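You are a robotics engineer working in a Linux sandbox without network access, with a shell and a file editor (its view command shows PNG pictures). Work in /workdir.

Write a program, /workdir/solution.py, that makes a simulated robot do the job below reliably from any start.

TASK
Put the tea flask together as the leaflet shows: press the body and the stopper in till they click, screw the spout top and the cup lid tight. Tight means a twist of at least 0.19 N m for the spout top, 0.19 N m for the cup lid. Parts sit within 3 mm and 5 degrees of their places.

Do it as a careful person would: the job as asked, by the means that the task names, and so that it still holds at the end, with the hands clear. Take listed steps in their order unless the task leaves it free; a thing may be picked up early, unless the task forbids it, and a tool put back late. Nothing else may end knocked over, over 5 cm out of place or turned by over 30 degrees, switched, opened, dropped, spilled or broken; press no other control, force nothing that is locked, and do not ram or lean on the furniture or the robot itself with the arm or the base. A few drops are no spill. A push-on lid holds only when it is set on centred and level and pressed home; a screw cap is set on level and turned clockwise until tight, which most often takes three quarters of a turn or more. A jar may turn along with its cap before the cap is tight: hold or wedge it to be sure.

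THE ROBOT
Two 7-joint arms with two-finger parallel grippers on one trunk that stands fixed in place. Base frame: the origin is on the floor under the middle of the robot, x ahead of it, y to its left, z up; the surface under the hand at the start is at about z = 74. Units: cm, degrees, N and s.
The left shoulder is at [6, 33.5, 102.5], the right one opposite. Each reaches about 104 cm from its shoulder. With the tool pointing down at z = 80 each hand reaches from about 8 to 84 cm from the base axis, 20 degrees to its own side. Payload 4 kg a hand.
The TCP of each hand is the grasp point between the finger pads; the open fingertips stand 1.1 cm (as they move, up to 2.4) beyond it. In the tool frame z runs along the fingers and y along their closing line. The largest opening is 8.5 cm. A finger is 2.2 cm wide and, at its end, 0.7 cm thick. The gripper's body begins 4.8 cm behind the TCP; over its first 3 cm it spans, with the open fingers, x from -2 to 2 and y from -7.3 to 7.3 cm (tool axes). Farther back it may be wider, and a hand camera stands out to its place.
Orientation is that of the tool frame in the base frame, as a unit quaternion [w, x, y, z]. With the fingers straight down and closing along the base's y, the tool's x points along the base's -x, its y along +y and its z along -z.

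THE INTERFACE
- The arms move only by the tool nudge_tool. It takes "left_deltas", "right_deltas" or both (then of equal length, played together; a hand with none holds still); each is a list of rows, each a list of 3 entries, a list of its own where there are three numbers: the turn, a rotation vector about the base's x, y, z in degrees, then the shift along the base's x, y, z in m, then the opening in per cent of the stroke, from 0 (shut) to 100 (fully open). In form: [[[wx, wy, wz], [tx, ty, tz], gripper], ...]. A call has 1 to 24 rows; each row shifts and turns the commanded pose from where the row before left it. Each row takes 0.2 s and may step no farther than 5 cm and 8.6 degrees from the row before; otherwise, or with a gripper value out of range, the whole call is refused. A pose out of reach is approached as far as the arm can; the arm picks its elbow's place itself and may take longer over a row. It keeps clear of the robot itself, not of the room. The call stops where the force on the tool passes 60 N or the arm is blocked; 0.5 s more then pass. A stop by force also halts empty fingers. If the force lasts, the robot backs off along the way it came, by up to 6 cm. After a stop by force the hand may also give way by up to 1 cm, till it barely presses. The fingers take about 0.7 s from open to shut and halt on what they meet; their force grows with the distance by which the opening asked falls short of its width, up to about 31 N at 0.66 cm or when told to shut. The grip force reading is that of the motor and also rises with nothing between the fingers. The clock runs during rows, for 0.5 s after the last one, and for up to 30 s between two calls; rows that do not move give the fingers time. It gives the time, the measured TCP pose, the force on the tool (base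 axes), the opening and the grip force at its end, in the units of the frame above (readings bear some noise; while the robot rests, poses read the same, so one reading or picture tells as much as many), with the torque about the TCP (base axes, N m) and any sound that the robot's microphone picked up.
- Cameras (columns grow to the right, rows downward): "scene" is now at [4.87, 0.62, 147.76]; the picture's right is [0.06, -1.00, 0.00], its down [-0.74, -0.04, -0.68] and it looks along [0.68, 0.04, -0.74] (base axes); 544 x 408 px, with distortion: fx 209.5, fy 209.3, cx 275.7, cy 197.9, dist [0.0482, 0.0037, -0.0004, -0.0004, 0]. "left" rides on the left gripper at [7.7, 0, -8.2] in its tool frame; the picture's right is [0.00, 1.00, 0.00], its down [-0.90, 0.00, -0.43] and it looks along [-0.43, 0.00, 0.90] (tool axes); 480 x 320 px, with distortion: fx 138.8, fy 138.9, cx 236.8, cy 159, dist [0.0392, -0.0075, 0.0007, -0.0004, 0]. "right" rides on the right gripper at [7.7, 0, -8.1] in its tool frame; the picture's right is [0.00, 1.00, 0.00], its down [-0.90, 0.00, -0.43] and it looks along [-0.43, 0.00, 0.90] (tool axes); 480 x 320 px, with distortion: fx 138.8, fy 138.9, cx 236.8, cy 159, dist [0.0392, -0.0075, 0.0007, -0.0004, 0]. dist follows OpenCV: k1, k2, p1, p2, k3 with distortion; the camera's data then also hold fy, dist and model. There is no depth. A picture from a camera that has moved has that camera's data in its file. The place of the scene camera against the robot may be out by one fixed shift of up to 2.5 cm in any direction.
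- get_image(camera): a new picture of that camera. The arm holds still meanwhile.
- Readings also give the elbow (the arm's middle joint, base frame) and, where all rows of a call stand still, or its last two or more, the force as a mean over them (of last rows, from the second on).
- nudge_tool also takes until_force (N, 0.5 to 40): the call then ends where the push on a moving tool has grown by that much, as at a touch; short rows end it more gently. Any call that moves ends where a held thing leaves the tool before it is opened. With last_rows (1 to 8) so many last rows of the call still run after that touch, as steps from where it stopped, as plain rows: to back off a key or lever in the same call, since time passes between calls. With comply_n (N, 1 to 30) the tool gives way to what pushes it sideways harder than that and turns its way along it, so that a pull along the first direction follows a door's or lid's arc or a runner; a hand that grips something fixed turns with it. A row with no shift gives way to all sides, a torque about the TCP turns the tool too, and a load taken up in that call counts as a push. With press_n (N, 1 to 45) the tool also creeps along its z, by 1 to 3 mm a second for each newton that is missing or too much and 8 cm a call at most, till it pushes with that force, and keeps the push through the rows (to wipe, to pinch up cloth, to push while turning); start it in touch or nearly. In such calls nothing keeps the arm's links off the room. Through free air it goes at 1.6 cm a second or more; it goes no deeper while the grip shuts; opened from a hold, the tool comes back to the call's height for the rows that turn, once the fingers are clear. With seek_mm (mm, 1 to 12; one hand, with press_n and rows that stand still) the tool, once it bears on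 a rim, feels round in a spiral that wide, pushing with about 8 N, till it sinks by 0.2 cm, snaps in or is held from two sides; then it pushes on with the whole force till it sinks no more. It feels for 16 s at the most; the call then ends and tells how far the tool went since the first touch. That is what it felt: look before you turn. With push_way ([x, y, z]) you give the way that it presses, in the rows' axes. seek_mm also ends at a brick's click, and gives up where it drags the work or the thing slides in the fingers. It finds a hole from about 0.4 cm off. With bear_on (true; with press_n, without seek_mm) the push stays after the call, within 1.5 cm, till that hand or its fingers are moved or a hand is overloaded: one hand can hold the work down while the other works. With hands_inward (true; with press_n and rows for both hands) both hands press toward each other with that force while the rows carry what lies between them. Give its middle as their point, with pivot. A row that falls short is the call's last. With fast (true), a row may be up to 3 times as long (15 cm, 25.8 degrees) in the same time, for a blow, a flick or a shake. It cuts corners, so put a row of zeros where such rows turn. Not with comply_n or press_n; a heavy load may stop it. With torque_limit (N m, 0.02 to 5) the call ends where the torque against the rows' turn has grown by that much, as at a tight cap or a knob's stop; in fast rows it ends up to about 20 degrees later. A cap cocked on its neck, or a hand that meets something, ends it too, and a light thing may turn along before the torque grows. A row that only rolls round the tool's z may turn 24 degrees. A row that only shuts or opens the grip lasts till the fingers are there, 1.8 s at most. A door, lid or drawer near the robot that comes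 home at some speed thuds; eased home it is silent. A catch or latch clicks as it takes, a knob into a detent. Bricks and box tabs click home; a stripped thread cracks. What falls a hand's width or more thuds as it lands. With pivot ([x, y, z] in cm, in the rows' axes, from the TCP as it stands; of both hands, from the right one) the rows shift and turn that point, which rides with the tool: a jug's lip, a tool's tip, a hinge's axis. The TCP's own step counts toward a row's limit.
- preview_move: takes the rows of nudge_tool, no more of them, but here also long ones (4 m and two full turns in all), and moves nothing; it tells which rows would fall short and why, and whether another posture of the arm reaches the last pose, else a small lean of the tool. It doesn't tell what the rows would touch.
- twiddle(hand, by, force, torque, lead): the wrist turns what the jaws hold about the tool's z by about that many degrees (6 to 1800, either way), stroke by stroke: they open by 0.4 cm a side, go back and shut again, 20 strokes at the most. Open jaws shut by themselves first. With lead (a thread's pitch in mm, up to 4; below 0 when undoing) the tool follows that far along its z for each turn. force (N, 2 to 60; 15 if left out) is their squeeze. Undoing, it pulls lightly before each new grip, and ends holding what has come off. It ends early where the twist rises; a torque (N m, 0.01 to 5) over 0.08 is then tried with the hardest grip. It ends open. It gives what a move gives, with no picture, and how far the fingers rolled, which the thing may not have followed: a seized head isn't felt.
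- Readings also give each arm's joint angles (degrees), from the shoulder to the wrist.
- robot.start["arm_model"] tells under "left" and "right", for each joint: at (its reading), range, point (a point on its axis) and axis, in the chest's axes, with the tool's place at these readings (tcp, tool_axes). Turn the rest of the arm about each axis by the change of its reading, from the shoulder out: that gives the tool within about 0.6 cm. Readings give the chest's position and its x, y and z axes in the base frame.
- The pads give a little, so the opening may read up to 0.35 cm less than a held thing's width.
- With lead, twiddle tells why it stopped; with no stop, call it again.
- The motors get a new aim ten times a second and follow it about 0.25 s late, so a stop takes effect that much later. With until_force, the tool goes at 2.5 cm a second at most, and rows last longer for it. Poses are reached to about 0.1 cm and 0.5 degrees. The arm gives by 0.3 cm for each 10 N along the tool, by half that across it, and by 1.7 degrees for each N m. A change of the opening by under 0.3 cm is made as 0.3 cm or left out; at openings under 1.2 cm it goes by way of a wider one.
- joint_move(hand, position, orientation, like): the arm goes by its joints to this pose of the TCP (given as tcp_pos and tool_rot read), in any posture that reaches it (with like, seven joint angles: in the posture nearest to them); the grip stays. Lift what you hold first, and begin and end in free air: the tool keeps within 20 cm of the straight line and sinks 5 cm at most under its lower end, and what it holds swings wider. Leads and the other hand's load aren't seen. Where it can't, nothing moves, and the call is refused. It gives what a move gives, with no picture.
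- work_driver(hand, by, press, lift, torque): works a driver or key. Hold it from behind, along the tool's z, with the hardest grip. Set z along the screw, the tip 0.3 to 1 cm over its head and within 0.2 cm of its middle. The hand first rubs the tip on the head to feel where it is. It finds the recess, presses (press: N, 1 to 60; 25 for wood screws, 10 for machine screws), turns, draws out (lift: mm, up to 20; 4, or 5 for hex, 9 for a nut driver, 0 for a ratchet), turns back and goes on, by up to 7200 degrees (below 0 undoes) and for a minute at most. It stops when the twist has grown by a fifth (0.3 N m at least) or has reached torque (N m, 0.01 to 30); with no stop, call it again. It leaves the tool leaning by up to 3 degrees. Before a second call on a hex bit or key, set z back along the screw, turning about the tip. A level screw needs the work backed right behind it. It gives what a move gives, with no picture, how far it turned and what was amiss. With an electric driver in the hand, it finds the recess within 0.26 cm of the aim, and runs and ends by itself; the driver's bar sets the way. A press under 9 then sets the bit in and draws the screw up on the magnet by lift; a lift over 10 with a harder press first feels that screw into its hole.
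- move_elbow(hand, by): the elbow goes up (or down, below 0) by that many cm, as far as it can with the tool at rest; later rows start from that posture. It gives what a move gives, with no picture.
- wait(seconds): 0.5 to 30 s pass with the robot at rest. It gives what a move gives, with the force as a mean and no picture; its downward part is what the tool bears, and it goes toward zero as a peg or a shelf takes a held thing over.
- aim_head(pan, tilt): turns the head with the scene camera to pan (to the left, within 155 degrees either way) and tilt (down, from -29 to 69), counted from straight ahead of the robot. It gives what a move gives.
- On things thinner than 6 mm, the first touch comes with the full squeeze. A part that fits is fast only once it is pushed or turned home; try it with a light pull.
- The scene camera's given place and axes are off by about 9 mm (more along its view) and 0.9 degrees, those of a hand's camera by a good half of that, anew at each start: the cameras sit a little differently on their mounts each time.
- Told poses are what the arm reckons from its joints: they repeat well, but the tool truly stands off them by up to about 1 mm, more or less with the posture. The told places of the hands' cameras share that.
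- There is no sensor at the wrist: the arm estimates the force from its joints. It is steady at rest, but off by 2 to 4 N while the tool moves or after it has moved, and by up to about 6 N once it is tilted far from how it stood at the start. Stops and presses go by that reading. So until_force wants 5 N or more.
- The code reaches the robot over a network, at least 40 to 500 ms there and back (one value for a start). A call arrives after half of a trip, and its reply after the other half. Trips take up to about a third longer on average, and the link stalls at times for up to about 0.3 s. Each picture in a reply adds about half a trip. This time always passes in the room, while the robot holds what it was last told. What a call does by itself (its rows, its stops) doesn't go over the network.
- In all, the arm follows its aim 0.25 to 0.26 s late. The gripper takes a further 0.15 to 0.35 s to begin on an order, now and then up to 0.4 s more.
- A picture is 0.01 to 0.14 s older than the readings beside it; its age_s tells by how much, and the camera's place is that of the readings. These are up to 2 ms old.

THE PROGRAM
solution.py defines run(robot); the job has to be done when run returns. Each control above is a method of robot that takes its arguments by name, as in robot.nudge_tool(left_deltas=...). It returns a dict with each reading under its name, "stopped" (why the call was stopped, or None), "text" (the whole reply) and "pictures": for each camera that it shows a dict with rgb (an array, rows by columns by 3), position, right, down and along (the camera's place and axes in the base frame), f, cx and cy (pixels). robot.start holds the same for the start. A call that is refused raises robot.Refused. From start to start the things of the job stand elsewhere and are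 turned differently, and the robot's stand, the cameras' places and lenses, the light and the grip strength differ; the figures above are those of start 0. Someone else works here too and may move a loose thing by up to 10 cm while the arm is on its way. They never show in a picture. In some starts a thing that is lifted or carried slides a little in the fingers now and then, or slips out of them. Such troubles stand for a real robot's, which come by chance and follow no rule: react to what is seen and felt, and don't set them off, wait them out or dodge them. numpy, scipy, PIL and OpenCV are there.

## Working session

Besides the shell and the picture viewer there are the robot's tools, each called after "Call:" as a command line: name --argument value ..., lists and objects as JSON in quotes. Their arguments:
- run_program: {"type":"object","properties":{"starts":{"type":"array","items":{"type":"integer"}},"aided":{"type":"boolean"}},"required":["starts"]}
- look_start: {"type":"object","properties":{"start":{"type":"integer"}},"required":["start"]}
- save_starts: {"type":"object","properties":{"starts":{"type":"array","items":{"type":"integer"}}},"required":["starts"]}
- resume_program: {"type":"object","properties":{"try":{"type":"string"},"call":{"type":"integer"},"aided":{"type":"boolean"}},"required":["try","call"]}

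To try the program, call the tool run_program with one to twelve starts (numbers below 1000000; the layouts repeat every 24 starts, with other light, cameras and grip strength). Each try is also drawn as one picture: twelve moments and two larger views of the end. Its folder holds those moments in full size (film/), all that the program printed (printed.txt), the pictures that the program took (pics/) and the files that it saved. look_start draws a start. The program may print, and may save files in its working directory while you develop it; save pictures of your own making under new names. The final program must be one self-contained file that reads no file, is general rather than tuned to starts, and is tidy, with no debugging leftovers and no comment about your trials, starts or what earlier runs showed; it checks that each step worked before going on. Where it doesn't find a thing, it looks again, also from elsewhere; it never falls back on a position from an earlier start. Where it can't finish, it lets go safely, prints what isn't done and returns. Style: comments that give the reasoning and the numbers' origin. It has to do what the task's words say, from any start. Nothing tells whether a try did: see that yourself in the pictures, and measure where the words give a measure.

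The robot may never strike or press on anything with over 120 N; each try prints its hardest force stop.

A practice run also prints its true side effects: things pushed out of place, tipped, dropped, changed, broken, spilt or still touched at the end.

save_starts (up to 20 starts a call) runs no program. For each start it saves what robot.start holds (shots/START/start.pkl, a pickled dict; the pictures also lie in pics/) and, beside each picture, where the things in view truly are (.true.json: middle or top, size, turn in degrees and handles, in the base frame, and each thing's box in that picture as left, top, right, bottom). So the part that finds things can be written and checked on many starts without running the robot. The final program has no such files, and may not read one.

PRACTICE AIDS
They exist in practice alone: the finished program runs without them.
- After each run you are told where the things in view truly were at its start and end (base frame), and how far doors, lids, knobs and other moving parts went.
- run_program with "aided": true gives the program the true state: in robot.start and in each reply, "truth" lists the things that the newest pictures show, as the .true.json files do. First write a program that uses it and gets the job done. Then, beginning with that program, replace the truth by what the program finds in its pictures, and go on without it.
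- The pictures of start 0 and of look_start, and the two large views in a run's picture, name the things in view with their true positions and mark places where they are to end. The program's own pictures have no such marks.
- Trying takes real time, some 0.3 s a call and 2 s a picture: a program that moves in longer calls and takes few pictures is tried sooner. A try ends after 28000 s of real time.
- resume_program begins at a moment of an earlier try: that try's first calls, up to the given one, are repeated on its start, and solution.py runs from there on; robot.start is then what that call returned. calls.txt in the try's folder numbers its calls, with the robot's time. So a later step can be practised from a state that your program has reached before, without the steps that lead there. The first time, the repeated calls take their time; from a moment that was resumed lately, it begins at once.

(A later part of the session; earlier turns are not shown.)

```bash
cd /workdir; grep -n 'PICK\|SET\|PRINT\|LOSE' runs/023_start8/log.txt | head -24 | cut -c1-150; n=$(grep -n 'no way' runs/023_start8/log.txt | head -1 | cut -d: -f1); sed -n "$((n-24)),$((n+6))p" runs/023_start8/log.txt | cut -c1-170; echo; grep 'PICK\|SET\|PRINT\|LOSE\|CAL' runs/023_start12/log.txt | cut -c1-200; grep 'body' runs/023_start12/log.txt | cut -c1-150
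```

```text
79: 100.3 c36 PICK stopper right [ 66.59 -17.69  77.36] [15.  0.] 0.0
90: 113.9 c43 SET [42.  7. 74.] 0 [48.  0.]
100: 125.2 c49 PICK spout top right [ 78.75 -29.46  77.43] [ 3. 15.] 0.4
108: 140.7 c55 SET [63. 13. 74.] 0 [39. 15.]
120: 152.8 c61 PICK carry ring right [47.36 -1.85 76.18] [33.  0.] 0.0
130: 165.1 c67 SET [43.5 23.5 74. ] 0 [57.  0.]
139: 176.0 c73 PICK tea basket left [71.74  7.07 81.75] [-22.  15.] 0.4
150: 196.7 c81 SET [57. 22. 74.] 0 [27. 15.]
163: 207.6 c87 PICK strainer lid left [80.07  5.8  77.79] [-21.  25.] 0.6
171: 219.6 c93 SET [57.  32.5 74. ] 0 [59. 25.]
181: 231.7 c99 PICK boot right [51.24 12.88 76.15] [46.  0.] 0.0
193: 250.1 c106 SET [43. -5. 74.] 0 [38. -0.]
203: 260.5 c112 PICK body left [69.75 28.88 77.67] [30.  0.] 0.2
212: 278.9 c119 SET [76.89 33.56 76.6 ] 90 [-18.  -0.]
222: 289.6 c125 PICK body left [68.6  36.6  77.53] [162. -30.] 3.5
223: 289.6 c125 PRINT the left hand has no way to its goal
225: 295.6 c126 PICK body left [68.6  36.6  77.53] [162. -30.] 3.5
226: 295.6 c126 PRINT the left hand has no way to its goal
227: 295.6 c126 PICK body left [68.6  36.6  77.53] [162. -30.] 3.5
228: 295.6 c126 PRINT the left hand has no way to its goal
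229: 295.6 c126 PICK body left [68.6  36.6  77.53] [162. -30.] 3.5
230: 295.6 c126 PRINT the left hand has no way to its goal
231: 295.6 c126 PICK body left [68.6  36.6  77.53] [162. -30.] 3.5
232: 295.6 c126 PRINT the left hand has no way to its goal
 260.5 c111    . nudge r 2  [42.98, -5.01, 81.17] F [0.6, -1.4, 0.4] w 8.48 q [31, 38, -8, 101, 8, 41, -6]  
 260.5 c112   pic 27 right call 112
 260.5 c112     locate boot 0.85 D18 err[-0.2   0.04 -0.  ] tilt0
 260.5 c112     locate stopper 0.73 D19 err[-0.11 -0.03 -0.  ] tilt0
 260.5 c112 PICK body left [69.75 28.88 77.67] [30.  0.] 0.2
 265.7 c113    . nudge r 18  [22.44, -39.04, 90.93] F [0.1, -1.6, 0.5] w 8.48 q [-5, 18, 8, 124, 4, 68, 10]  
 270.4 c114    . nudge l 20  [69.84, 28.94, 83.18] F [0.8, 0.0, -1.2] w 8.53 q [9, 56, 13, 57, -12, 68, -27]  
 270.4 c115   pic 28 left call 115
 270.4 c115     locate body 0.72 D15 err[ 0.03 -0.11  0.  ] tilt90
 272.1 c116    . nudge l 4  [69.61, 28.91, 83.23] F [1.1, 0.2, -2.0] w 7.25 q [9, 56, 13, 57, -12, 68, -27]  
 275.5 c117    . nudge l 14 {'until_force': 10.0} [69.61, 28.88, 77.63] F [0.1, 0.9, -2.2] w 7.25 q [9, 60, 13, 60, -12, 62, -27]  
 277.6 c118    . nudge l 2  [69.59, 28.88, 77.63] F [-0.3, 0.5, -1.5] w 5.21 q [9, 60, 13, 60, -12, 62, -27]  
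 278.9 c119    . nudge l 4  [69.6, 28.89, 79.63] F [0.4, 0.3, -3.8] w 5.21 q [9, 58, 13, 59, -12, 64, -27]  
 278.9 c119 SET [76.89 33.56 76.6 ] 90 [-18.  -0.]
 281.9 c120    . nudge l 12  [69.24, 36.05, 79.48] F [0.5, -0.2, -2.6] w 5.21 q [-2, 58, 1, 60, -1, 62, 22]  
 284.7 c121    . nudge l 11 {'until_force': 6.0} [69.2, 36.08, 77.67] F [1.0, 0.3, -1.8] w 5.21 q [-2, 59, 1, 61, -1, 60, 22]  
 286.3 c122    . nudge l 2  [69.21, 36.08, 77.67] F [0.8, 0.2, -0.5] w 7.2 q [-2, 59, 1, 61, -1, 60, 22]  
 286.3 c122   record body [76.89 33.56 76.6 ] 90 2.0 err[-0.3 -0.4  0. ] tilt90
 288.1 c123    . nudge l 6  [69.22, 36.09, 83.29] F [-0.1, 0.7, -2.5] w 7.2 q [-2, 55, 1, 58, -1, 67, 22]  
 289.6 c124    . nudge l 2  [69.21, 36.09, 83.27] F [0.0, 0.8, -2.4] w 8.48 q [-2, 55, 1, 58, -1, 67, 22]  
 289.6 c125   pic 29 left call 125
 289.6 c125     locate body 0.67 D15 err[-0.05 -0.15  0.  ] tilt90
 289.6 c125     locate cork sleeve 0.75 D24 err[-0.07 -0.26 -0.  ] tilt0
 289.6 c125 PICK body left [68.6  36.6  77.53] [162. -30.] 3.5
 289.6 c125 PRINT the left hand has no way to its goal
 295.6 c126    . nudge l 10 {'until_force': 20.0} [69.17, 36.1, 91.32] F [0.3, 1.0, -3.0] w 8.53 q [-2, 51, 1, 52, -1, 78, 22]  
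 295.6 c126 PICK body left [68.6  36.6  77.53] [162. -30.] 3.5
 295.6 c126 PRINT the left hand has no way to its goal
 295.6 c126 PICK body left [68.6  36.6  77.53] [162. -30.] 3.5
 295.6 c126 PRINT the left hand has no way to its goal
 295.6 c126 PICK body left [68.6  36.6  77.53] [162. -30.] 3.5

  51.5 c16 CAL {'left': (0, [0.0, 0.0, 0.0, 0.0, 0.0, 0.0]), 'right': (15, [-0.29, -0.25, -0.87, 0.66, -0.28, -0.06]), 'scene': (0, [0.0, 0.0, 0.0, 0.0, 0.0, 0.0])}
  78.2 c27 CAL {'left': (15, [0.25, 0.23, -0.48, -0.5, 0.58, 0.4]), 'right': (15, [-0.29, -0.25, -0.87, 0.66, -0.28, -0.06]), 'scene': (0, [0.0, 0.0, 0.0, 0.0, 0.0, 0.0])}
 104.8 c38 CAL {'left': (23, [0.27, 0.25, -0.44, -0.43, 0.54, 0.47]), 'right': (18, [-0.28, -0.24, -0.84, 0.7, -0.33, -0.01]), 'scene': (7, [-0.27, -0.33, -0.26, -0.06, -0.75, 0.39])}
 104.8 c38 PICK cork sleeve left [79.46 15.93 79.14] [-13.  15.] 0.4
 124.4 c45 SET [64.5 26.5 74. ] 0 [-7. 15.]
 134.8 c51 PICK spout top right [ 75.86 -14.11  77.43] [16. 15.] 0.4
 154.7 c58 SET [48.  7. 74.] 0 [24. 15.]
 166.6 c64 PICK cup lid right [ 65.68 -10.56  78.22] [21.  0.] 0.0
 180.2 c71 SET [51. 19. 74.] 0 [49.  0.]
 191.4 c77 PICK tea basket left [ 47.91 -16.19  81.54] [-50.   0.] 0.0
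 213.1 c85 SET [51.  29.5 74. ] 0 [-5.  0.]
 225.2 c91 PICK boot left [69.75  7.43 76.15] [-22.   0.] 0.3
 237.3 c97 SET [43. -5. 74.] 0 [-46.   0.]
 257.1 c105 PRINT stopped: no hand can get at the body; not done: boot, body, cork sleeve, carry ring, tea basket, strainer lid, spout top, stopper, cup lid
  18.2 c6   record body [85.24 33.15 76.6 ] 90 5.0 err[-0.71 -2.17 -0.  ] tilt90
  82.7 c29     locate body 0.59 D27 err[-0.05  0.01 -0.  ] tilt90
 257.1 c105 PRINT stopped: no hand can get at the body; not done: boot, body, cork sleeve, carry ring, tea basket, strainer lid, spout top, stopper, c
```

```bash
cd /workdir; wc -l src/*; cat src/10_head* src/20_parts*
```

```text
  106 src/10_head.py
  220 src/20_parts.py
  406 src/30_vision.py
  166 src/40_arms.py
  250 src/50_plan.py
  650 src/60_job.py
 1798 total
"""Puts the tea flask together as its leaflet shows.

Every part is a body of revolution of known outline, so it is found and measured by laying that
outline over the pictures. The parts are first set out upright within the left hand's reach. Then
the left hand brings them from above, one by one, while the right hand, held level, watches the
joint from the side and steadies the flask. Units: cm, degrees, N; base frame unless said otherwise.
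"""
from collections import namedtuple
from functools import cached_property, lru_cache
from itertools import product

import cv2
import numpy as np
from scipy.optimize import least_squares
from scipy.spatial.transform import Rotation

TABLE = 74.0                    # height of the work top, from the robot's description
ROOM = ((28.0, 100.0), (-54.0, 48.0))      # x and y of the table between its front edge, the wall on
                                           # the left and the other kit on the right
EX, EY, UP = np.eye(3)


class GiveUp(Exception):
    """The job can't be finished."""


class Mishap(Exception):
    """A step went wrong in a way that looking again and retrying can mend."""


# ---------------------------------------------------------------------------------------------
# Geometry
# ---------------------------------------------------------------------------------------------

def unit(v):
    return v / np.maximum(np.linalg.norm(v, axis=-1, keepdims=True), 1e-9)


def turn(vector):
    """The rotation matrix of a rotation vector in degrees."""
    return Rotation.from_rotvec(np.radians(vector)).as_matrix()


def turn_between(start, end):
    """The rotation vector, in degrees, that takes one orientation to another."""
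    return np.degrees(Rotation.from_matrix(end @ start.T).as_rotvec())


def wrap(angle):
    return (angle + 180) % 360 - 180


def ramp(x, zero, one):
    return np.clip((x - zero) / (one - zero), 0, 1)


def grid(xs, ys, z=TABLE):
    return np.stack(np.meshgrid(xs, ys, [z], indexing="ij"), -1).reshape(-1, 3)


def bearing(v):
    return np.degrees(np.arctan2(v[1], v[0]))


def heading(angle):
    return np.array([np.cos(np.radians(angle)), np.sin(np.radians(angle)), 0.0])


def flat(v):
    return np.hypot(v[..., 0], v[..., 1])


def leaning(yaw, tilt=0.0):
    """A part's orientation: its x toward yaw, then its axis tipped over toward that side."""
    return turn(yaw * UP) @ turn(tilt * EY)


def pointing(yaw, pitch=0.0):
    """A tool orientation: fingers down, camera toward yaw, then the fingers swung that way."""
    return turn(yaw * UP) @ turn(-pitch * EY) @ turn(180 * EX)


class Pose(namedtuple("Pose", "p R")):
    """A position and a rotation matrix."""

    def __matmul__(self, other):
        return Pose(self.p + self.R @ other.p, self.R @ other.R)

    def inverse(self):
        return Pose(-self.R.T @ self.p, self.R.T)

    def world(self, points):
        return self.p + points @ self.R.T

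    def local(self, points):
        return (points - self.p) @ self.R

    def shifted(self, by):
        return Pose(self.p + by, self.R)

    @property
    def tilt(self):
        """The angle of the z axis from straight up."""
        return np.degrees(np.arccos(np.clip(self.R[2, 2], -1, 1)))


# ---------------------------------------------------------------------------------------------
# The parts
# ---------------------------------------------------------------------------------------------

BLUE, CORK, ORANGE, RED, BLACK, STEEL, HOLLOW, PEACH, CREAM, TAN, GROUND = range(11)


class Part:
    """A body of revolution, its origin in the middle of its underside.

    outlines: closed, anticlockwise lists of (radius, height, material of the face that begins
    there). reach: the fingertips come down to that height on it. tilts: the angles of its axis at
    which it can rest on the table. loop: points along anything that sticks out of it."""

    def __init__(self, name, outlines, reach, tilts, loop=np.zeros((0, 3))):
        self.name, self.reach, self.tilts, self.loop = name, reach, tilts, loop
        self.outlines = [np.array(outline, float) for outline in outlines]
        table = np.vstack(self.outlines)
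        self.corner, self.material = table[:, :2], table[:, 2].astype(int)
        self.run = np.vstack([np.roll(o, -1, 0) for o in self.outlines])[:, :2] - self.corner
        self.normal = unit(self.run[:, ::-1] * [1, -1])
        self.previous = np.concatenate([np.roll(rows, 1) for rows in np.split(
            np.arange(len(table)), np.cumsum([len(o) for o in self.outlines])[:-1])])
        self.radius, self.height = self.corner.max(0)
        self.middle = self.height / 2 * UP
        self.hull = np.vstack([loop] + [r * heading(angle) + z * UP for r, z in self.corner
                                        for angle in range(0, 360, 30)])

    def orientations(self, tilt):
        return [leaning(yaw, tilt) for yaw in (range(0, 360, 15) if tilt % 180 else [0])]

    def width(self, low, high):
        """Its greatest width between two heights."""
        z0, z1 = self.corner[:, 1], self.corner[:, 1] + self.run[:, 1]
        return 2 * self.corner[(np.maximum(z0, z1) > low) & (np.minimum(z0, z1) < high), 0].max()

    def grip(self, pose, R):
        """The pose in which a tool with orientation R grips it, and its width there.

        Its axis passes through the pads 1 cm from their tips, and they go as far along it as they
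        may: from above to its reach, from below to just past its middle."""
        axis = pose.R[:, 2]
        tips = np.array([[-1.1, 0, 1.0], [1.1, 0, 1.0]]) @ R.T
        if axis @ R[:, 2] < 0.1:
            width, along = self.width(self.reach, np.inf), self.reach - (tips @ axis).min()
        else:
            end = min(self.height - 0.15, max(2.5, 0.55 * self.height))
            width, along = self.width(0, end), end - (tips @ axis).max()
        centre = pose.p + along * axis
        centre[2] = max(centre[2], TABLE + 0.15 - tips[:, 2].min())
        return Pose(centre - (fingertip(width) - 1.0) * R[:, 2], R), width

    def footprints(self, pose):
        """Rows of (x, y, x, y, radius, top): strips with round ends that cover it from above."""
        inset = min(0.4 * self.radius, self.height / 2)
        ends = pose.world(np.outer([inset, self.height - inset], UP))
        top = pose.world(self.hull)[:, 2].max()
        rows = [[*ends[0, :2], *ends[1, :2], self.radius, top]]
        if len(self.loop):
            rows.append([*ends[0, :2], *pose.world(self.loop.mean(0))[:2], 1.3, top])
        return rows

    def resting(self, where, R):
        """The pose with that orientation in which it rests on the table, its middle over where."""
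        offset, tilt = R @ self.middle, np.arccos(np.clip(R[2, 2], -1, 1))
        lowest = (self.corner @ [-np.sin(tilt), np.cos(tilt)]).min()
        return Pose(np.array([where[0] - offset[0], where[1] - offset[1], TABLE - lowest]), R)

    def cast(self, pose, eye, rays):
        """Distance to the first face that each ray meets (inf if none), and its material."""
        o, d = pose.local(eye), (rays @ pose.R)[:, None, :]
        a, b = self.normal.T
        rest = (self.normal * self.corner).sum(1) - b * o[2]     # a face is a*r + b*z = constant
        qa = a * a * flat(d) ** 2 - (b * d[..., 2]) ** 2
        qb = a * a * (d[..., :2] @ o[:2]) + rest * b * d[..., 2]
        qc = a * a * (o[:2] @ o[:2]) - rest ** 2
        square = np.where(np.abs(a) < 1e-6, 0.0, qb * qb - qa * qc)
        with np.errstate(invalid="ignore", divide="ignore"):
            t = (-qb + np.array([-1, 1])[:, None, None] * np.sqrt(square)) / qa
            hit = o + t[..., None] * d
            dr, dz = flat(hit) - self.corner[:, 0], hit[..., 2] - self.corner[:, 1]
            share = (dr * self.run[:, 0] + dz * self.run[:, 1]) / (self.run ** 2).sum(1)
            good = (t > 0) & (share >= 0) & (share <= 1) & (np.abs(dr * a + dz * b) < 1e-3)
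        t = np.where(good, t, np.inf).min(0)
        return t.min(1), self.material[t.argmin(1)]

    def edges(self, pose, eye, spacing):
        """Points, tangents and weights along the lines that show as edges from eye. The points
        stand a hair off the surface, so that the face they belong to doesn't hide them."""
        o = pose.local(eye)
        toward, rho = np.arctan2(o[1], o[0]), max(flat(o), 1e-6)
        rows = []

        def add(angle, r, z, outward, around, up, weight):
            c, s = np.cos(angle), np.sin(angle)
            rows.append(np.column_stack(np.broadcast_arrays(
                r * c, r * s, z, outward * c - around * s, outward * s + around * c, up, weight)))

        for i, (r, z) in enumerate(self.corner):
            before, after = self.normal[self.previous[i]], self.normal[i]
            if r > 0:
                count = int(np.clip(2 * np.pi * r / spacing, 12, 90))
                angle = toward + (np.arange(count) + 0.5) * 2 * np.pi / count
                front = [n[0] * (rho * np.cos(angle - toward) - r) + n[1] * (o[2] - z) > 0
                         for n in (before, after)]
                materials = {self.material[self.previous[i]], self.material[i]}
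                # A contour or a change of material always shows; a sharp crease only by shading.
                # The body's peach fades into its cream without an edge.
                inner = 0.3 if before @ after < 0.5 else 0.0
                if len(materials) > 1 and materials != {PEACH, CREAM}:
                    inner = 1.0
                weight = np.where(front[0] != front[1], 1.0, inner * front[0])
                off = 0.008 * unit(before + after)
                add(angle, r + off[0], z + off[1], 0, 1, 0, weight * 2 * np.pi * r / count)
            if after[0] > 0.1:
                cos = (r - after[1] * (o[2] - z) / after[0]) / rho
                length = np.linalg.norm(self.run[i])
                count = int(np.ceil(length / spacing))
                spots = self.corner[i] + 0.008 * after + np.outer((np.arange(count) + 0.5) / count,
                                                                   self.run[i])
                outward, up = self.run[i] / length
                for side in (-1, 1) if abs(cos) < 1 else ():
                    add(toward + side * np.arccos(cos), *spots.T, outward, 0, up, length / count)
        rows = np.vstack(rows)
        rows = rows[rows[:, 6] > 0]
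        points = pose.world(rows[:, :3])
        seen = self.spares(pose, eye, points)
        return points[seen], rows[seen, 3:6] @ pose.R.T, rows[seen, 6]

    def spares(self, pose, eye, points):
        """Whether each point can be seen past this part."""
        return self.cast(pose, eye, unit(points - eye))[0] > np.linalg.norm(points - eye, axis=1) - 0.03


# The outlines were measured in close side views of the parts held in the fingers.
BOOT = Part("boot", [[
    (0, 0, BLUE), (2.9, 0, BLUE), (3.1, 0.2, BLUE), (3.1, 1.6, BLUE), (2.8, 1.6, BLUE),
    (2.68, 1.5, BLUE), (2.68, 0.4, BLUE), (0, 0.4, BLUE)]], 0.3, (0, 90, 180))
BODY = Part("body", [[
    (0, 0, PEACH), (2.4, 0, PEACH), (2.6, 0.2, PEACH), (2.6, 5.0, CREAM), (2.6, 9.6, CREAM),
    (2.45, 9.8, CREAM), (2.2, 9.8, STEEL), (2.2, 12.3, STEEL), (2.12, 12.4, STEEL),
    (1.95, 12.4, HOLLOW), (1.95, 0.5, HOLLOW), (0, 0.5, STEEL)]], 7.0, (90, 0, 180))
SLEEVE = Part("cork sleeve", [[
    (2.7, 0, CORK), (2.95, 0, CORK), (2.95, 4.8, CORK), (2.7, 4.8, CORK)]], 3.0, (0, 90))
RING = Part("carry ring", [[
    (2.3, 0, ORANGE), (2.7, 0, ORANGE), (2.7, 0.8, ORANGE), (2.3, 0.8, ORANGE)]], 0.15, (0,),
    loop=np.array([heading(a) * [1.55, 1.15, 0] + [4.1, 0, 0.4] for a in range(-100, 101, 20)]))
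BASKET = Part("tea basket", [[
    (0, 0, STEEL), (1.5, 0, STEEL), (1.75, 0.25, STEEL), (1.75, 5.2, STEEL), (2.1, 5.2, STEEL),
    (2.1, 6.1, STEEL), (1.5, 6.1, HOLLOW), (1.5, 0.3, HOLLOW), (0, 0.3, STEEL)]], 5.3, (0, 86, 180))
LID = Part("strainer lid", [[
    (0, 0, STEEL), (1.4, 0, STEEL), (1.4, 0.6, STEEL), (1.8, 0.6, STEEL), (1.8, 0.88, STEEL),
    (0.58, 0.88, BLACK), (0.58, 2.05, BLACK), (0, 2.05, BLACK)]], 1.1, (0, 136))
SPOUT = Part("spout top", [[
    (2.33, 0, BLACK), (2.73, 0, BLACK), (2.75, 2.8, BLACK), (2.35, 2.8, BLACK), (2.35, 4.85, BLACK),
    (2.2, 5.0, BLACK), (1.18, 5.0, BLACK), (1.18, 5.6, BLACK), (0.8, 5.6, BLACK), (0.8, 4.4, BLACK),
    (2.25, 4.4, BLACK)]], 1.2, (0, 90, 147))
STOPPER = Part("stopper", [[
    (0, 0, RED), (0.68, 0, RED), (0.75, 0.08, RED), (0.75, 0.8, RED), (1.2, 0.8, RED),
    (1.2, 1.9, RED), (1.1, 2.0, RED), (0, 2.0, RED)]], 0.95, (0, 90, 180))
CUP = Part("cup lid", [[
    (2.38, 0, STEEL), (2.68, 0, STEEL), (2.74, 0.13, BLACK), (2.72, 1.2, STEEL), (2.7, 4.68, STEEL),
    (2.53, 4.8, TAN), (0, 4.8, TAN), (0, 4.5, HOLLOW), (2.38, 4.5, HOLLOW)]], 2.2, (0, 90, 180))
PARTS = (BOOT, BODY, SLEEVE, RING, BASKET, LID, SPOUT, STOPPER, CUP)      # the leaflet's order

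# Heights over the table of a part's underside, which follow from the outlines. mouth: there it
# begins to fit closely on its host. stop: the hand lowers it that far. seat: there it ends.
# The caps stop on their threads, two turns of 0.35 cm above their seats. The sleeve stops where the
# palm nears the neck, and slides the rest of the way.
Joint = namedtuple("Joint", "host mouth stop seat")
JOINTS = {BOOT: Joint(None, 0.0, 0.0, 0.0), BODY: Joint(BOOT, 1.6, 0.4, 0.4),
          SLEEVE: Joint(BODY, 10.2, 4.6, 1.6), RING: Joint(BODY, 12.8, 10.2, 10.2),
          BASKET: Joint(BODY, 12.8, 7.6, 7.6), LID: Joint(BASKET, 13.7, 13.1, 13.1),
          SPOUT: Joint(BODY, 13.7, 11.8, 11.1), STOPPER: Joint(SPOUT, 16.7, 15.9, 15.9),
          CUP: Joint(SPOUT, 16.1, 14.65, 13.9)}
PRESSED, SCREWED = (BODY, STOPPER), (SPOUT, CUP)


def assembled(parts):
    """These parts in their seats, as one part; it can be gripped like the body."""
    outlines = [part.outlines[0] + [0, JOINTS[part].seat, 0] for part in parts]
    return Part("flask", outlines, JOINTS[BODY].seat + BODY.reach, (0, 93))


# ---------------------------------------------------------------------------------------------
# The hand's shape
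# ---------------------------------------------------------------------------------------------

def fingertip(opening):
    """How far the tips stand beyond the TCP: 1.1 when open, 2.4 when shut, on a 5.75 cm link."""
    return np.sqrt(5.75 ** 2 - (opening / 2 - 0.55) ** 2) - 3.3


def hand_boxes(opening):
    """The hand as boxes (low corner, high corner) in the tool frame, the two pads first; from the
    robot's description and from pictures of one hand taken by the other."""
    h, tip = opening / 2, fingertip(opening)
    finger = [[(-1.1, h, tip - 3.8), (1.1, h + 0.7, tip)],
              [(-0.8, h + 0.7, tip - 3.8), (0.8, h + 1.4, tip - 0.6)],
              [(-1.9, h - 0.1, tip - 5.6), (1.9, h + 3.1, tip - 3.7)],
              [(-1.9, min(h, 2.0), -9.0), (1.9, 6.1 + 0.28 * h, tip - 5.6)]]
    boxes = []
    for low, high in finger:
        boxes += [[low, high], [(low[0], -high[1], low[2]), (high[0], -low[1], high[2])]]
    return np.array(boxes + [[(-2.0, -4.2, -10.0), (2.0, 4.2, -4.7)],        # palm
                             [(-5.4, -1.6, -11.7), (-2.8, 1.6, -7.9)],       # box on its back
                             [(-3.9, -3.9, -33.0), (3.9, 3.9, -9.9)],        # wrist
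                             [(3.5, -4.7, -16.0), (8.0, 4.7, -13.4)],        # the wrist's own visor
                             [(6.1, -1.4, -11.2), (9.3, 1.4, -8.0)]])        # camera


@lru_cache(maxsize=None)
def hand_points(opening, first_box=0):
    """Points at most 2 cm apart on the surface of the hand's boxes, from the given box on."""
    clouds = []
    for low, high in hand_boxes(opening)[first_box:]:
        ticks = [np.linspace(a, b, int(np.ceil((b - a) / 2)) + 1) for a, b in zip(low, high)]
        cloud = np.stack(np.meshgrid(*ticks), -1).reshape(-1, 3)
        clouds.append(cloud[((cloud == low) | (cloud == high)).any(1)])
    return np.vstack(clouds)
```

```bash
cd /workdir; cat src/50_plan*
```

```text
# ---------------------------------------------------------------------------------------------
# Planning
# ---------------------------------------------------------------------------------------------

# The flask is built where the left hand reaches it from above and the right one from the side.
HOME = np.array([43.0, -5.0, TABLE])
HOLD_HEIGHT = 8.3         # the right hand holds the bare stretch of body between sleeve and ring
WATCH_FROM = 8.0          # or waits that far back, clear of the left hand's fingers
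PLAY = 2.0                # the fingers open that much wider than a part

Grasp = namedtuple("Grasp", "cost hand tool width")


def level_pose(flask, back, height=HOLD_HEIGHT):
    """The right hand's pose beside the flask: level, pointing left, its camera on top."""
    return Pose(np.array([flask[0], flask[1] - 0.7 - back, TABLE + height]), pointing(90, 90))


class Bench:
    """What is known of the table, and the moves that this allows.

    Everything counts as solid down to the table, so a hand that is clear in some pose can also
    get there, and away, straight from above."""

    def __init__(self, left, right):
        self.left, self.right = left, right
        self.leaflet = None
        self.poses = {}               # of the parts that lie about, and of the flask
        self.flask = BOOT             # what has been built so far
        self.station = None           # "watching" or "holding" while the right hand is at the flask

    @property
    def site(self):
        """Where the flask is, or is to be."""
        pose = self.poses.get(self.flask)
        near = pose is not None and flat(pose.p - HOME) < (3 if self.flask is BOOT else 11)
        return pose.p if near else HOME

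    def others(self, part):
        return [(other, pose) for other, pose in self.poses.items() if other is not part]

    def work_zone(self, finished):
        """The right arm's room at the flask; with finished, also the most that it and the flask take."""
        x, y, _ = self.site
        back = 0 if self.station == "holding" and not finished else WATCH_FROM
        rows = [[x, y - 4 - (0 if finished else back), x, y - 6 - back, 7.5, TABLE + 10.5],
                [x, y - 13, x, y - 30 - back, 5.0, TABLE + 18],
                [x, y - 32, x, y - 32 - back, 7.0, 140.0]]
        return rows + finished * [[x - 2.6, y, x + 2.6, y, 3.1, TABLE + 18.7]]

    def obstacles(self, hand, without=None, planned=False):
        """Footprints of all that this hand must avoid; with planned, while the flask is being built."""
        other = self.right if hand is self.left else self.left
        rows = [[-50, 150, 200, 150, 100, 200], [25, -155, 200, -155, 100, 100]]   # wall, other kit
        for part, pose in self.others(without):
            rows += part.footprints(pose)
        if planned or (self.station and hand is self.left):
            rows += self.work_zone(planned)
        else:
            x, y, _ = other.home.p               # its knuckles, and its wrist ahead of them
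            rows += [[x + 2, y, *other.shoulder[:2], 8.0, 200], [x, y, x + 15, y, 5.5, 200]]
        return np.array(rows)

    def gaps(self, points, obstacles):
        """How far each point is beside, and how far above, each obstacle and the leaflet."""
        start, run = obstacles[:, :2], obstacles[:, 2:4] - obstacles[:, :2]
        offset = points[:, None, :2] - start
        share = np.clip((offset * run).sum(2) / ((run * run).sum(1) + 1e-9), 0, 1)
        beside = flat(offset - share[..., None] * run) - obstacles[:, 4]
        above = points[:, 2:] - obstacles[:, 5]
        if self.leaflet is None:
            return beside, above
        x, y, z = self.leaflet.pose.local(points).T + [[1.0], [0], [0]]       # it is known to 1 cm
        slope = Leaflet.SLOPE[2] / Leaflet.SLOPE[0]
        return (np.column_stack([beside, np.maximum(-x, np.abs(y) - 22.5)]),
                np.column_stack([above, z - np.clip(slope * x, 0, 28)]))

    def clearance(self, points, obstacles):
        return np.maximum(*self.gaps(points, obstacles)).min()

    def way(self, hand, start, goal, load, obstacles):
        """Poses that lead from start to goal over everything between, or None if there are none.
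        A load stays as low as it can, so that it doesn't fall far if it slips."""
        points = hand_points(STROKE if load is None else load.width)
        if load is not None:
            points = np.vstack([points, load.pose.world(load.part.hull)])
        first, last = np.array(hand.angles(start)), np.array(hand.angles(goal))
        count = int(max(flat(goal.p - start.p) / 3.3, np.linalg.norm(last - first) / 8)) + 2
        poses = [Pose(start.p + s * (goal.p - start.p), pointing(*(first + s * (last - first))))
                 for s in np.linspace(0, 1, count)]
        margin, heights = 2.5 if load is None else 1.6, []
        for pose in poses:
            cloud = pose.world(points)
            beside, above = self.gaps(cloud, obstacles)
            near = beside < np.where(above < -40, 0.0, 2.0)        # what is too high can only be passed
            lowest = min(cloud[:, 2].min() - TABLE, above[near].min(initial=np.inf))
            heights.append(max(pose.p[2] + margin - lowest,
                               pose.p[2] if load is None else min(start.p[2], goal.p[2])))
        heights = np.max([np.pad(heights, 1, "edge")[k:k + count] for k in range(3)], 0)
        heights = np.minimum(np.maximum.accumulate(heights), np.maximum.accumulate(heights[::-1])[::-1])
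        if heights.max() > 118:
            return None
        poses = [Pose(np.array([*pose.p[:2], z]), pose.R) for pose, z in zip(poses, heights)]
        return poses[:1] + poses + poses[-1:] + [goal]          # a pause keeps each corner square

    def hover(self, part, pose, tool, width):
        """The pose over a grip from which the camera sees the part whole, past the fingertips."""
        lowest = tool.world(hand_points(min(width + PLAY, STROKE)))[:, 2].min()
        return tool.shifted(max(5.0, pose.world(part.hull)[:, 2].max() + 2.5 - lowest) * UP)

    def difficulty(self, hand, part, pose, tool, width, obstacles):
        """The cost of gripping or releasing a part so; infinite if it can't be done."""
        cost = hand.strain(tool)
        if cost < np.inf:
            cost += hand.strain(self.hover(part, pose, tool, width).shifted(3 * UP))
        if cost == np.inf:
            return cost
        opening = min(width + PLAY, STROKE)
        body = tool.world(hand_points(opening, 8))              # palm, wrist and camera
        room = self.clearance(tool.world(hand_points(opening)), obstacles)
        if (room < 0.35 or body[:, 2].min() < TABLE + 0.7
                or tool.world(hand_points(opening, 4))[:, 2].min() < TABLE + 0.3
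                or self.clearance(body, np.array(part.footprints(pose))) < 0.2):
            return np.inf
        return cost + 3 * ramp(room, 2.0, 0.0) ** 2

    def grasps(self, hand, part, pose, pitches, planned=False):
        """The ways in which this hand can grip a part, the easiest first."""
        if part is RING:            # the loop must lie between the fingers
            yaws = bearing(pose.R[:, 0]) + np.array([0, 12, -12, 180, 192, 168])
        elif 20 < pose.tilt < 160:
            yaws = bearing(pose.R[:, 2]) + np.array([0, 180])
        else:
            yaws = hand.azimuth(pose.p) + np.arange(-120, 121, 20)
        obstacles, found = self.obstacles(hand, part, planned), []
        for yaw, pitch in product(yaws, pitches):
            tool, width = part.grip(pose, pointing(yaw, pitch))
            cost = self.difficulty(hand, part, pose, tool, width, obstacles) + abs(pitch) / 40
            if cost < np.inf:
                found.append(Grasp(cost + abs(wrap(yaw - hand.azimuth(pose.p))) / 300, hand, tool, width))
        return sorted(found, key=lambda grasp: grasp.cost)

    def ready(self, part, pose):
        """Whether the building can go on with a part there: the flask on its site, any other part
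        upright, out of the right arm's way, and free for the left hand from straight above."""
        if pose.tilt > 20 or part is self.flask:
            return pose.tilt <= 20 and flat(pose.p - self.site) < 3
        return (self.clearance(pose.world(part.hull), np.array(self.work_zone(True))) > 1.5
                and bool(self.grasps(self.left, part, pose, [0], planned=True)))

    def free_spots(self, part, near, lying=False):
        """Spots where a part would have room, the best first and no two close together."""
        if part is self.flask and not lying:
            return [HOME]
        spots = grid(np.arange(44.0 if lying else 39.0, 72, 1.5), np.arange(-26.0, 37, 1.5))
        extent = part.height / 2 + 1 if lying else part.radius + (1.5 if part is RING else 0)
        room = self.gaps(spots, self.obstacles(self.left, part, planned=not lying))[0].min(1) - extent
        cost = (3 * ramp(room, 5.5, 1.0) + flat(spots - near) / 40
                + ramp(np.abs(flat(spots - self.left.shoulder) - 52), 8, 18))
        cost[(room < 1.5) | (flat(spots - self.left.shoulder) > 69)] = np.inf
        best = []
        while len(best) < 12 and cost.min() < np.inf:
            best.append(spots[cost.argmin()])
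            cost[flat(spots - best[-1]) < 5] = np.inf
        return best

    def releases(self, hand, start, load, spot, tilt):
        """Poses in which a load held at start can be let go at a spot with a tilt, the easiest first:
        each as (cost, the tool's pose, the part's pose)."""
        part, (yaw, pitch) = load.part, hand.angles(start)
        axis = start.R @ load.pose.R[:, 2]
        lean = np.degrees(np.arctan2(axis @ heading(yaw), axis[2]))
        leans = (180, -180) if abs(lean) > 175 else (lean,)
        obstacles, found = self.obstacles(hand, part), []
        for lean, offset in product(leans, range(-140, 141, 20)):
            new_pitch = pitch + lean - np.sign(lean) * tilt
            if not -50 < new_pitch < 75:
                continue
            R = pointing(hand.azimuth(spot) + offset, new_pitch)
            pose = part.resting(spot, R @ load.pose.R)
            tool = pose @ load.pose.inverse()
            drop = max(0, TABLE + 0.1 - tool.world(hand_points(load.width)[:36])[:, 2].min())
            tool = tool.shifted(drop * UP)
            cost = self.difficulty(hand, part, pose, tool, load.width, obstacles)
            if drop < 1.5 and cost < np.inf and self.clearance(pose.world(part.hull), obstacles) > 1.0:
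                found.append((cost + drop + abs(offset) / 300, tool, pose))
        return sorted(found, key=lambda release: release[0])

    def carry(self, hand, start, load, spots, tilt, good):
        """The first release at one of the spots that the arm can get to and that is good."""
        for spot in spots:
            for _, tool, pose in self.releases(hand, start, load, spot, tilt)[:4]:
                if good(pose):
                    way = self.way(hand, start, tool, load, self.obstacles(hand, load.part))
                    if way and all(hand.strain(step) < np.inf for step in way[::2]):
                        return tool, pose
        return None

    def transfer(self, part, pose, hands, tilt, spots, good):
        """A grasp and a release that bring a part to one of the spots with a tilt, or None."""
        turning = abs(pose.tilt - tilt) > 20
        pitches = (-45, -38, -30, 45, 52, 60, 68) if turning else (0, 15, 25, 35, 45, -15, -30)
        grasps = sorted((grasp for hand in hands for grasp in self.grasps(hand, part, pose, pitches)),
                        key=lambda grasp: grasp.cost)
        for grasp in grasps[:16]:
            load = Load(part, grasp.tool.inverse() @ pose, grasp.width)
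            release = self.carry(grasp.hand, grasp.tool, load, spots, tilt, good)
            if release:
                return grasp, release
        return None

    def next_move(self, part, hands):
        """A transfer that makes a part ready, or failing that one after which another can."""
        @lru_cache(maxsize=None)
        def has_room(spot):
            return self.ready(part, Pose(np.array(spot), np.eye(3)))

        def direct(pose, hands):
            # A flat part that is let go at a slant of less than its tipping angle falls upright.
            slants = (0, 30, 50) if part in (BOOT, LID) and pose.tilt > 20 else (0,)
            spots = [spot for spot in self.free_spots(part, pose.world(part.middle))
                     if part is RING or has_room(tuple(spot))]
            for slant in slants:
                move = self.transfer(part, pose, hands, slant, spots,
                                     lambda end: part is not RING or self.ready(part, end))
                if move:
                    return move
            return None

        pose = self.poses[part]
        move = direct(pose, hands)
        both = (self.left,) if self.station else (self.left, self.right)
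        spots = self.free_spots(part, (HOME + pose.p) / 2, lying=True)[:5]
        for tilt in sorted(part.tilts):
            if move is None and pose.tilt - 115 < tilt < pose.tilt + 20:
                move = self.transfer(part, pose, hands, tilt, spots, lambda end: direct(end, both))
        return move

    def view(self, hand, spot, distance, turned=0, aside=(0, 0)):
        """A pose from which this hand's camera sees a spot that far beyond the TCP, or None."""
        obstacles, best = self.obstacles(hand), (np.inf, None)
        for yaw, pitch in product((0, 30, -30, 60, -60), (0, 15, 30, 45)):
            R = pointing(hand.azimuth(spot) + turned + yaw, pitch)
            tool = Pose(spot - R @ [1.0 + aside[0], aside[1], distance], R)
            cost = hand.strain(tool) + hand.strain(tool.shifted(4 * UP)) + abs(yaw) / 30 + pitch / 30
            if cost < best[0] and self.clearance(tool.world(hand_points(STROKE)), obstacles) > 2.5:
                best = (cost, tool)
        return best[1]
```

```bash
cd /workdir; cat src/40_arms*
```

```text
# ---------------------------------------------------------------------------------------------
# The arms
# ---------------------------------------------------------------------------------------------

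UPPER_ARM, FOREARM, HAND = 42.1, 31.4, 30.95       # link lengths, from the robot's arm model
STROKE = 8.5

Load = namedtuple("Load", "part pose width")       # a held part, its pose in the tool frame


def centred(pose):
    """A pose in the tool frame as the closed fingers leave it: its axis midway between them."""
    x, _, z = pose.R[:, 2]
    swing = np.degrees(np.cross(pose.R[:, 2], unit(np.array([x, 0, z]))))
    return Pose(pose.p * [1, 0, 1], turn(swing) @ pose.R)


class Hand:
    """One arm: its readings, its moves, and what it can reach."""

    def __init__(self, robot, side):
        self.robot, self.side = robot, side
        self.sign = 1 if side == "left" else -1
        self.shoulder = np.array([6.0, 33.5 * self.sign, 102.5])
        # At home the fingers lean back, out of the head's view, while the upper arm still leans
        # forward: where that stands upright the shoulder may flip over.
        self.home = Pose(np.array([22.5, 39.0 * self.sign, 91.0]), pointing(0, -30))
        self.aim, self.load = STROKE, None
        self.clicked = False          # whether a push fit has been heard to snap in
        self.read(robot.start)

    def read(self, reply):
        w, x, y, z = reply[self.side + "_tool_rot"]
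        self.pose = Pose(np.array(reply[self.side + "_tcp_pos"], float),
                         Rotation.from_quat([x, y, z, w]).as_matrix())
        self.opening = reply[self.side + "_grip_width"]
        self.elbow = np.array(reply[self.side + "_elbow"], float)
        angles = reply[self.side + "_joint angles"]
        self.swivel = abs(angles[2])                 # of the elbow, out of the upright
        self.roll = -self.sign * angles[6]           # anticlockwise, seen from above

    def call(self, control, **arguments):
        try:
            reply = getattr(self.robot, control)(**arguments)
        except self.robot.Refused as refusal:
            raise Mishap(f"the {self.side} arm refused a move: {refusal}") from refusal
        self.read(reply)
        self.clicked |= any(line.startswith("heard") and "snap" in line for line in reply["text"].split("\n"))
        return reply

    def play(self, way, step=4.0, rest=1, **options):
        """Goes through these poses in rows of step cm at most. Returns the last reply.

        The rows start from the measured pose, so the resting rows at the end matter: without them
        the reading lags, and the next move overshoots by as much. The arm's aim moves in whole
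        millimetres, and turns by no less than about half a degree."""
        rows, last, grip = [], self.pose, float(np.clip(100 * self.aim / STROKE, 0, 100))
        for pose in way:
            shift, swing = np.round(pose.p - last.p, 1), turn_between(last.R, pose.R)
            swing *= np.linalg.norm(swing) > 0.4
            count = int(max(np.linalg.norm(shift) / step, np.linalg.norm(swing) / 8.2)) + 1
            rows += count * [[(swing / count).tolist(), (shift / count / 100).tolist(), grip]]
            last = Pose(last.p + shift, turn(swing) @ last.R)
        rows += rest * [[[0, 0, 0], [0, 0, 0], grip]]
        for first in range(0, len(rows), 24):
            reply = self.call("nudge_tool", **{self.side + "_deltas": rows[first:first + 24]}, **options)
            if reply["stopped"]:
                break
        if self.load and self.aim == 0 and not self.holds(self.load.width):
            raise Mishap(f"the {self.load.part.name} slipped out of the fingers")
        return reply

    def move(self, *way, **options):
        """A move that must reach its end."""
        stopped = self.play(way, **options)["stopped"]
        if stopped or np.linalg.norm(self.pose.p - way[-1].p) > 1.0:
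            raise Mishap(f"the {self.side} arm fell short: {stopped}")

    def settle(self, goal):
        """Moves to a pose close by, as nearly as the arm can."""
        for _ in range(3):
            if (np.abs(self.pose.p - goal.p).max() < 0.065
                    and np.linalg.norm(turn_between(self.pose.R, goal.R)) < 0.7):
                break
            self.move(goal, step=2.0)

    def feel_down(self, depth, step, force):
        """Goes straight down that far, or till it is pushed back with a force. Returns what is left."""
        goal = self.pose.shifted(-depth * UP)
        stopped = self.play([goal], step, until_force=force)["stopped"]
        short = self.pose.p[2] - goal.p[2]
        if short > 0.2 and not stopped:          # the arm has given way; its aim is still at the goal
            self.play([self.pose.shifted(short * UP)], step=0.6)
        return short

    def swing(self, goal, posture):
        """Goes to a pose by the joints, which can turn the wrist over as rows can't."""
        x, y, z, w = Rotation.from_matrix(goal.R).as_quat().tolist()
        self.call("joint_move", hand=self.side, position=goal.p.tolist(), orientation=[w, x, y, z],
                  like=posture)
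        self.move(goal)

    def twist(self, by, torque):
        """Turns a cap along its thread of 3.5 mm pitch. Returns why that ended."""
        reply = self.call("twiddle", hand=self.side, by=by, force=25, torque=torque, lead=3.5 * np.sign(by))
        return reply["stopped"] or ""

    def open(self, opening=STROKE):
        self.aim = min(opening, STROKE)
        self.play([], rest=2)
        self.load = None

    def close(self, width):
        """Shuts the fingers with their whole force, and tells whether they hold something that wide."""
        self.aim = 0
        self.play([], rest=2)
        return self.holds(width)

    def holds(self, width):
        return -0.45 < self.opening - width < 0.3        # the pads give by up to 0.35 cm

    def boxes(self, own_camera):
        """The arm as frames with boxes in them, without those that its own camera sits in or behind."""
        boxes = hand_boxes(np.clip(self.opening, 0, STROKE))
        if own_camera:
            return [(self.pose, boxes[:-4])]
        wrist = self.pose.p - HAND * self.pose.R[:, 2]
        x, y, z = unit(self.elbow - wrist)
        forearm = Pose(wrist, leaning(bearing([x, y]), np.degrees(np.arccos(z))))
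        return [(self.pose, boxes), (forearm, np.array([[(-5, -5, -5), (5, 5, FOREARM + 5)]]))]

    def azimuth(self, spot):
        return bearing(spot - self.shoulder)

    def angles(self, tool):
        """A pose's yaw and pitch, the yaw wound the way in which the wrist has to turn to it."""
        yaw, azimuth = bearing(tool.R[:, 1]) + 90, self.azimuth(tool.p)
        wound = self.roll / 2 if tool is self.pose else 0
        pitch = np.degrees(np.arctan2(tool.R[:, 2] @ heading(yaw), -tool.R[2, 2]))
        return azimuth + wound + wrap(yaw - azimuth - wound), pitch

    def strain(self, tool):
        """0 for a pose that is easy to hold with the elbow up, rising to infinity at the arm's limits.

        These are the stretched arm, the upright upper arm, the roll's end (175 degrees), the wrist's
        bend (117), and the straight wrist, where small moves make the elbow swing widely."""
        z = tool.R[:, 2]
        reach = tool.p - HAND * z - self.shoulder
        span = np.linalg.norm(reach)
        if not 27 < span < UPPER_ARM + FOREARM - 1.2:
            return np.inf
        way, along = reach / span, (FOREARM ** 2 - UPPER_ARM ** 2 + span ** 2) / (2 * span)
        upward = unit(UP - way[2] * way)
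        forearm = along * way - np.sqrt(FOREARM ** 2 - along ** 2) * upward
        upper, forearm = reach - forearm, unit(forearm)
        hinge = unit(np.cross(forearm, z))
        bend, twist = np.degrees(np.arccos(np.clip([forearm @ z, hinge @ np.cross(upward, way)], -1, 1)))
        roll = np.degrees(np.arctan2(np.cross(tool.R[:, 1], hinge) @ z, -hinge @ tool.R[:, 1]))
        if not 10 < bend < 110 or abs(roll) > 152 or twist > 125 or upper[:2] @ unit(way[:2]) < 4:
            return np.inf
        # The arm spares its wrist a far clockwise roll by swinging its elbow to the left: to the wall.
        if self.side == "left" and (upper[1] > 6 or roll > 80 + 35 * ramp(upper[1], -8, -20)):
            return np.inf
        return ramp(bend, 28, 10) + ramp(abs(roll), 60, 152) + ramp(twist, 60, 125) + ramp(span, 69, 73)
```

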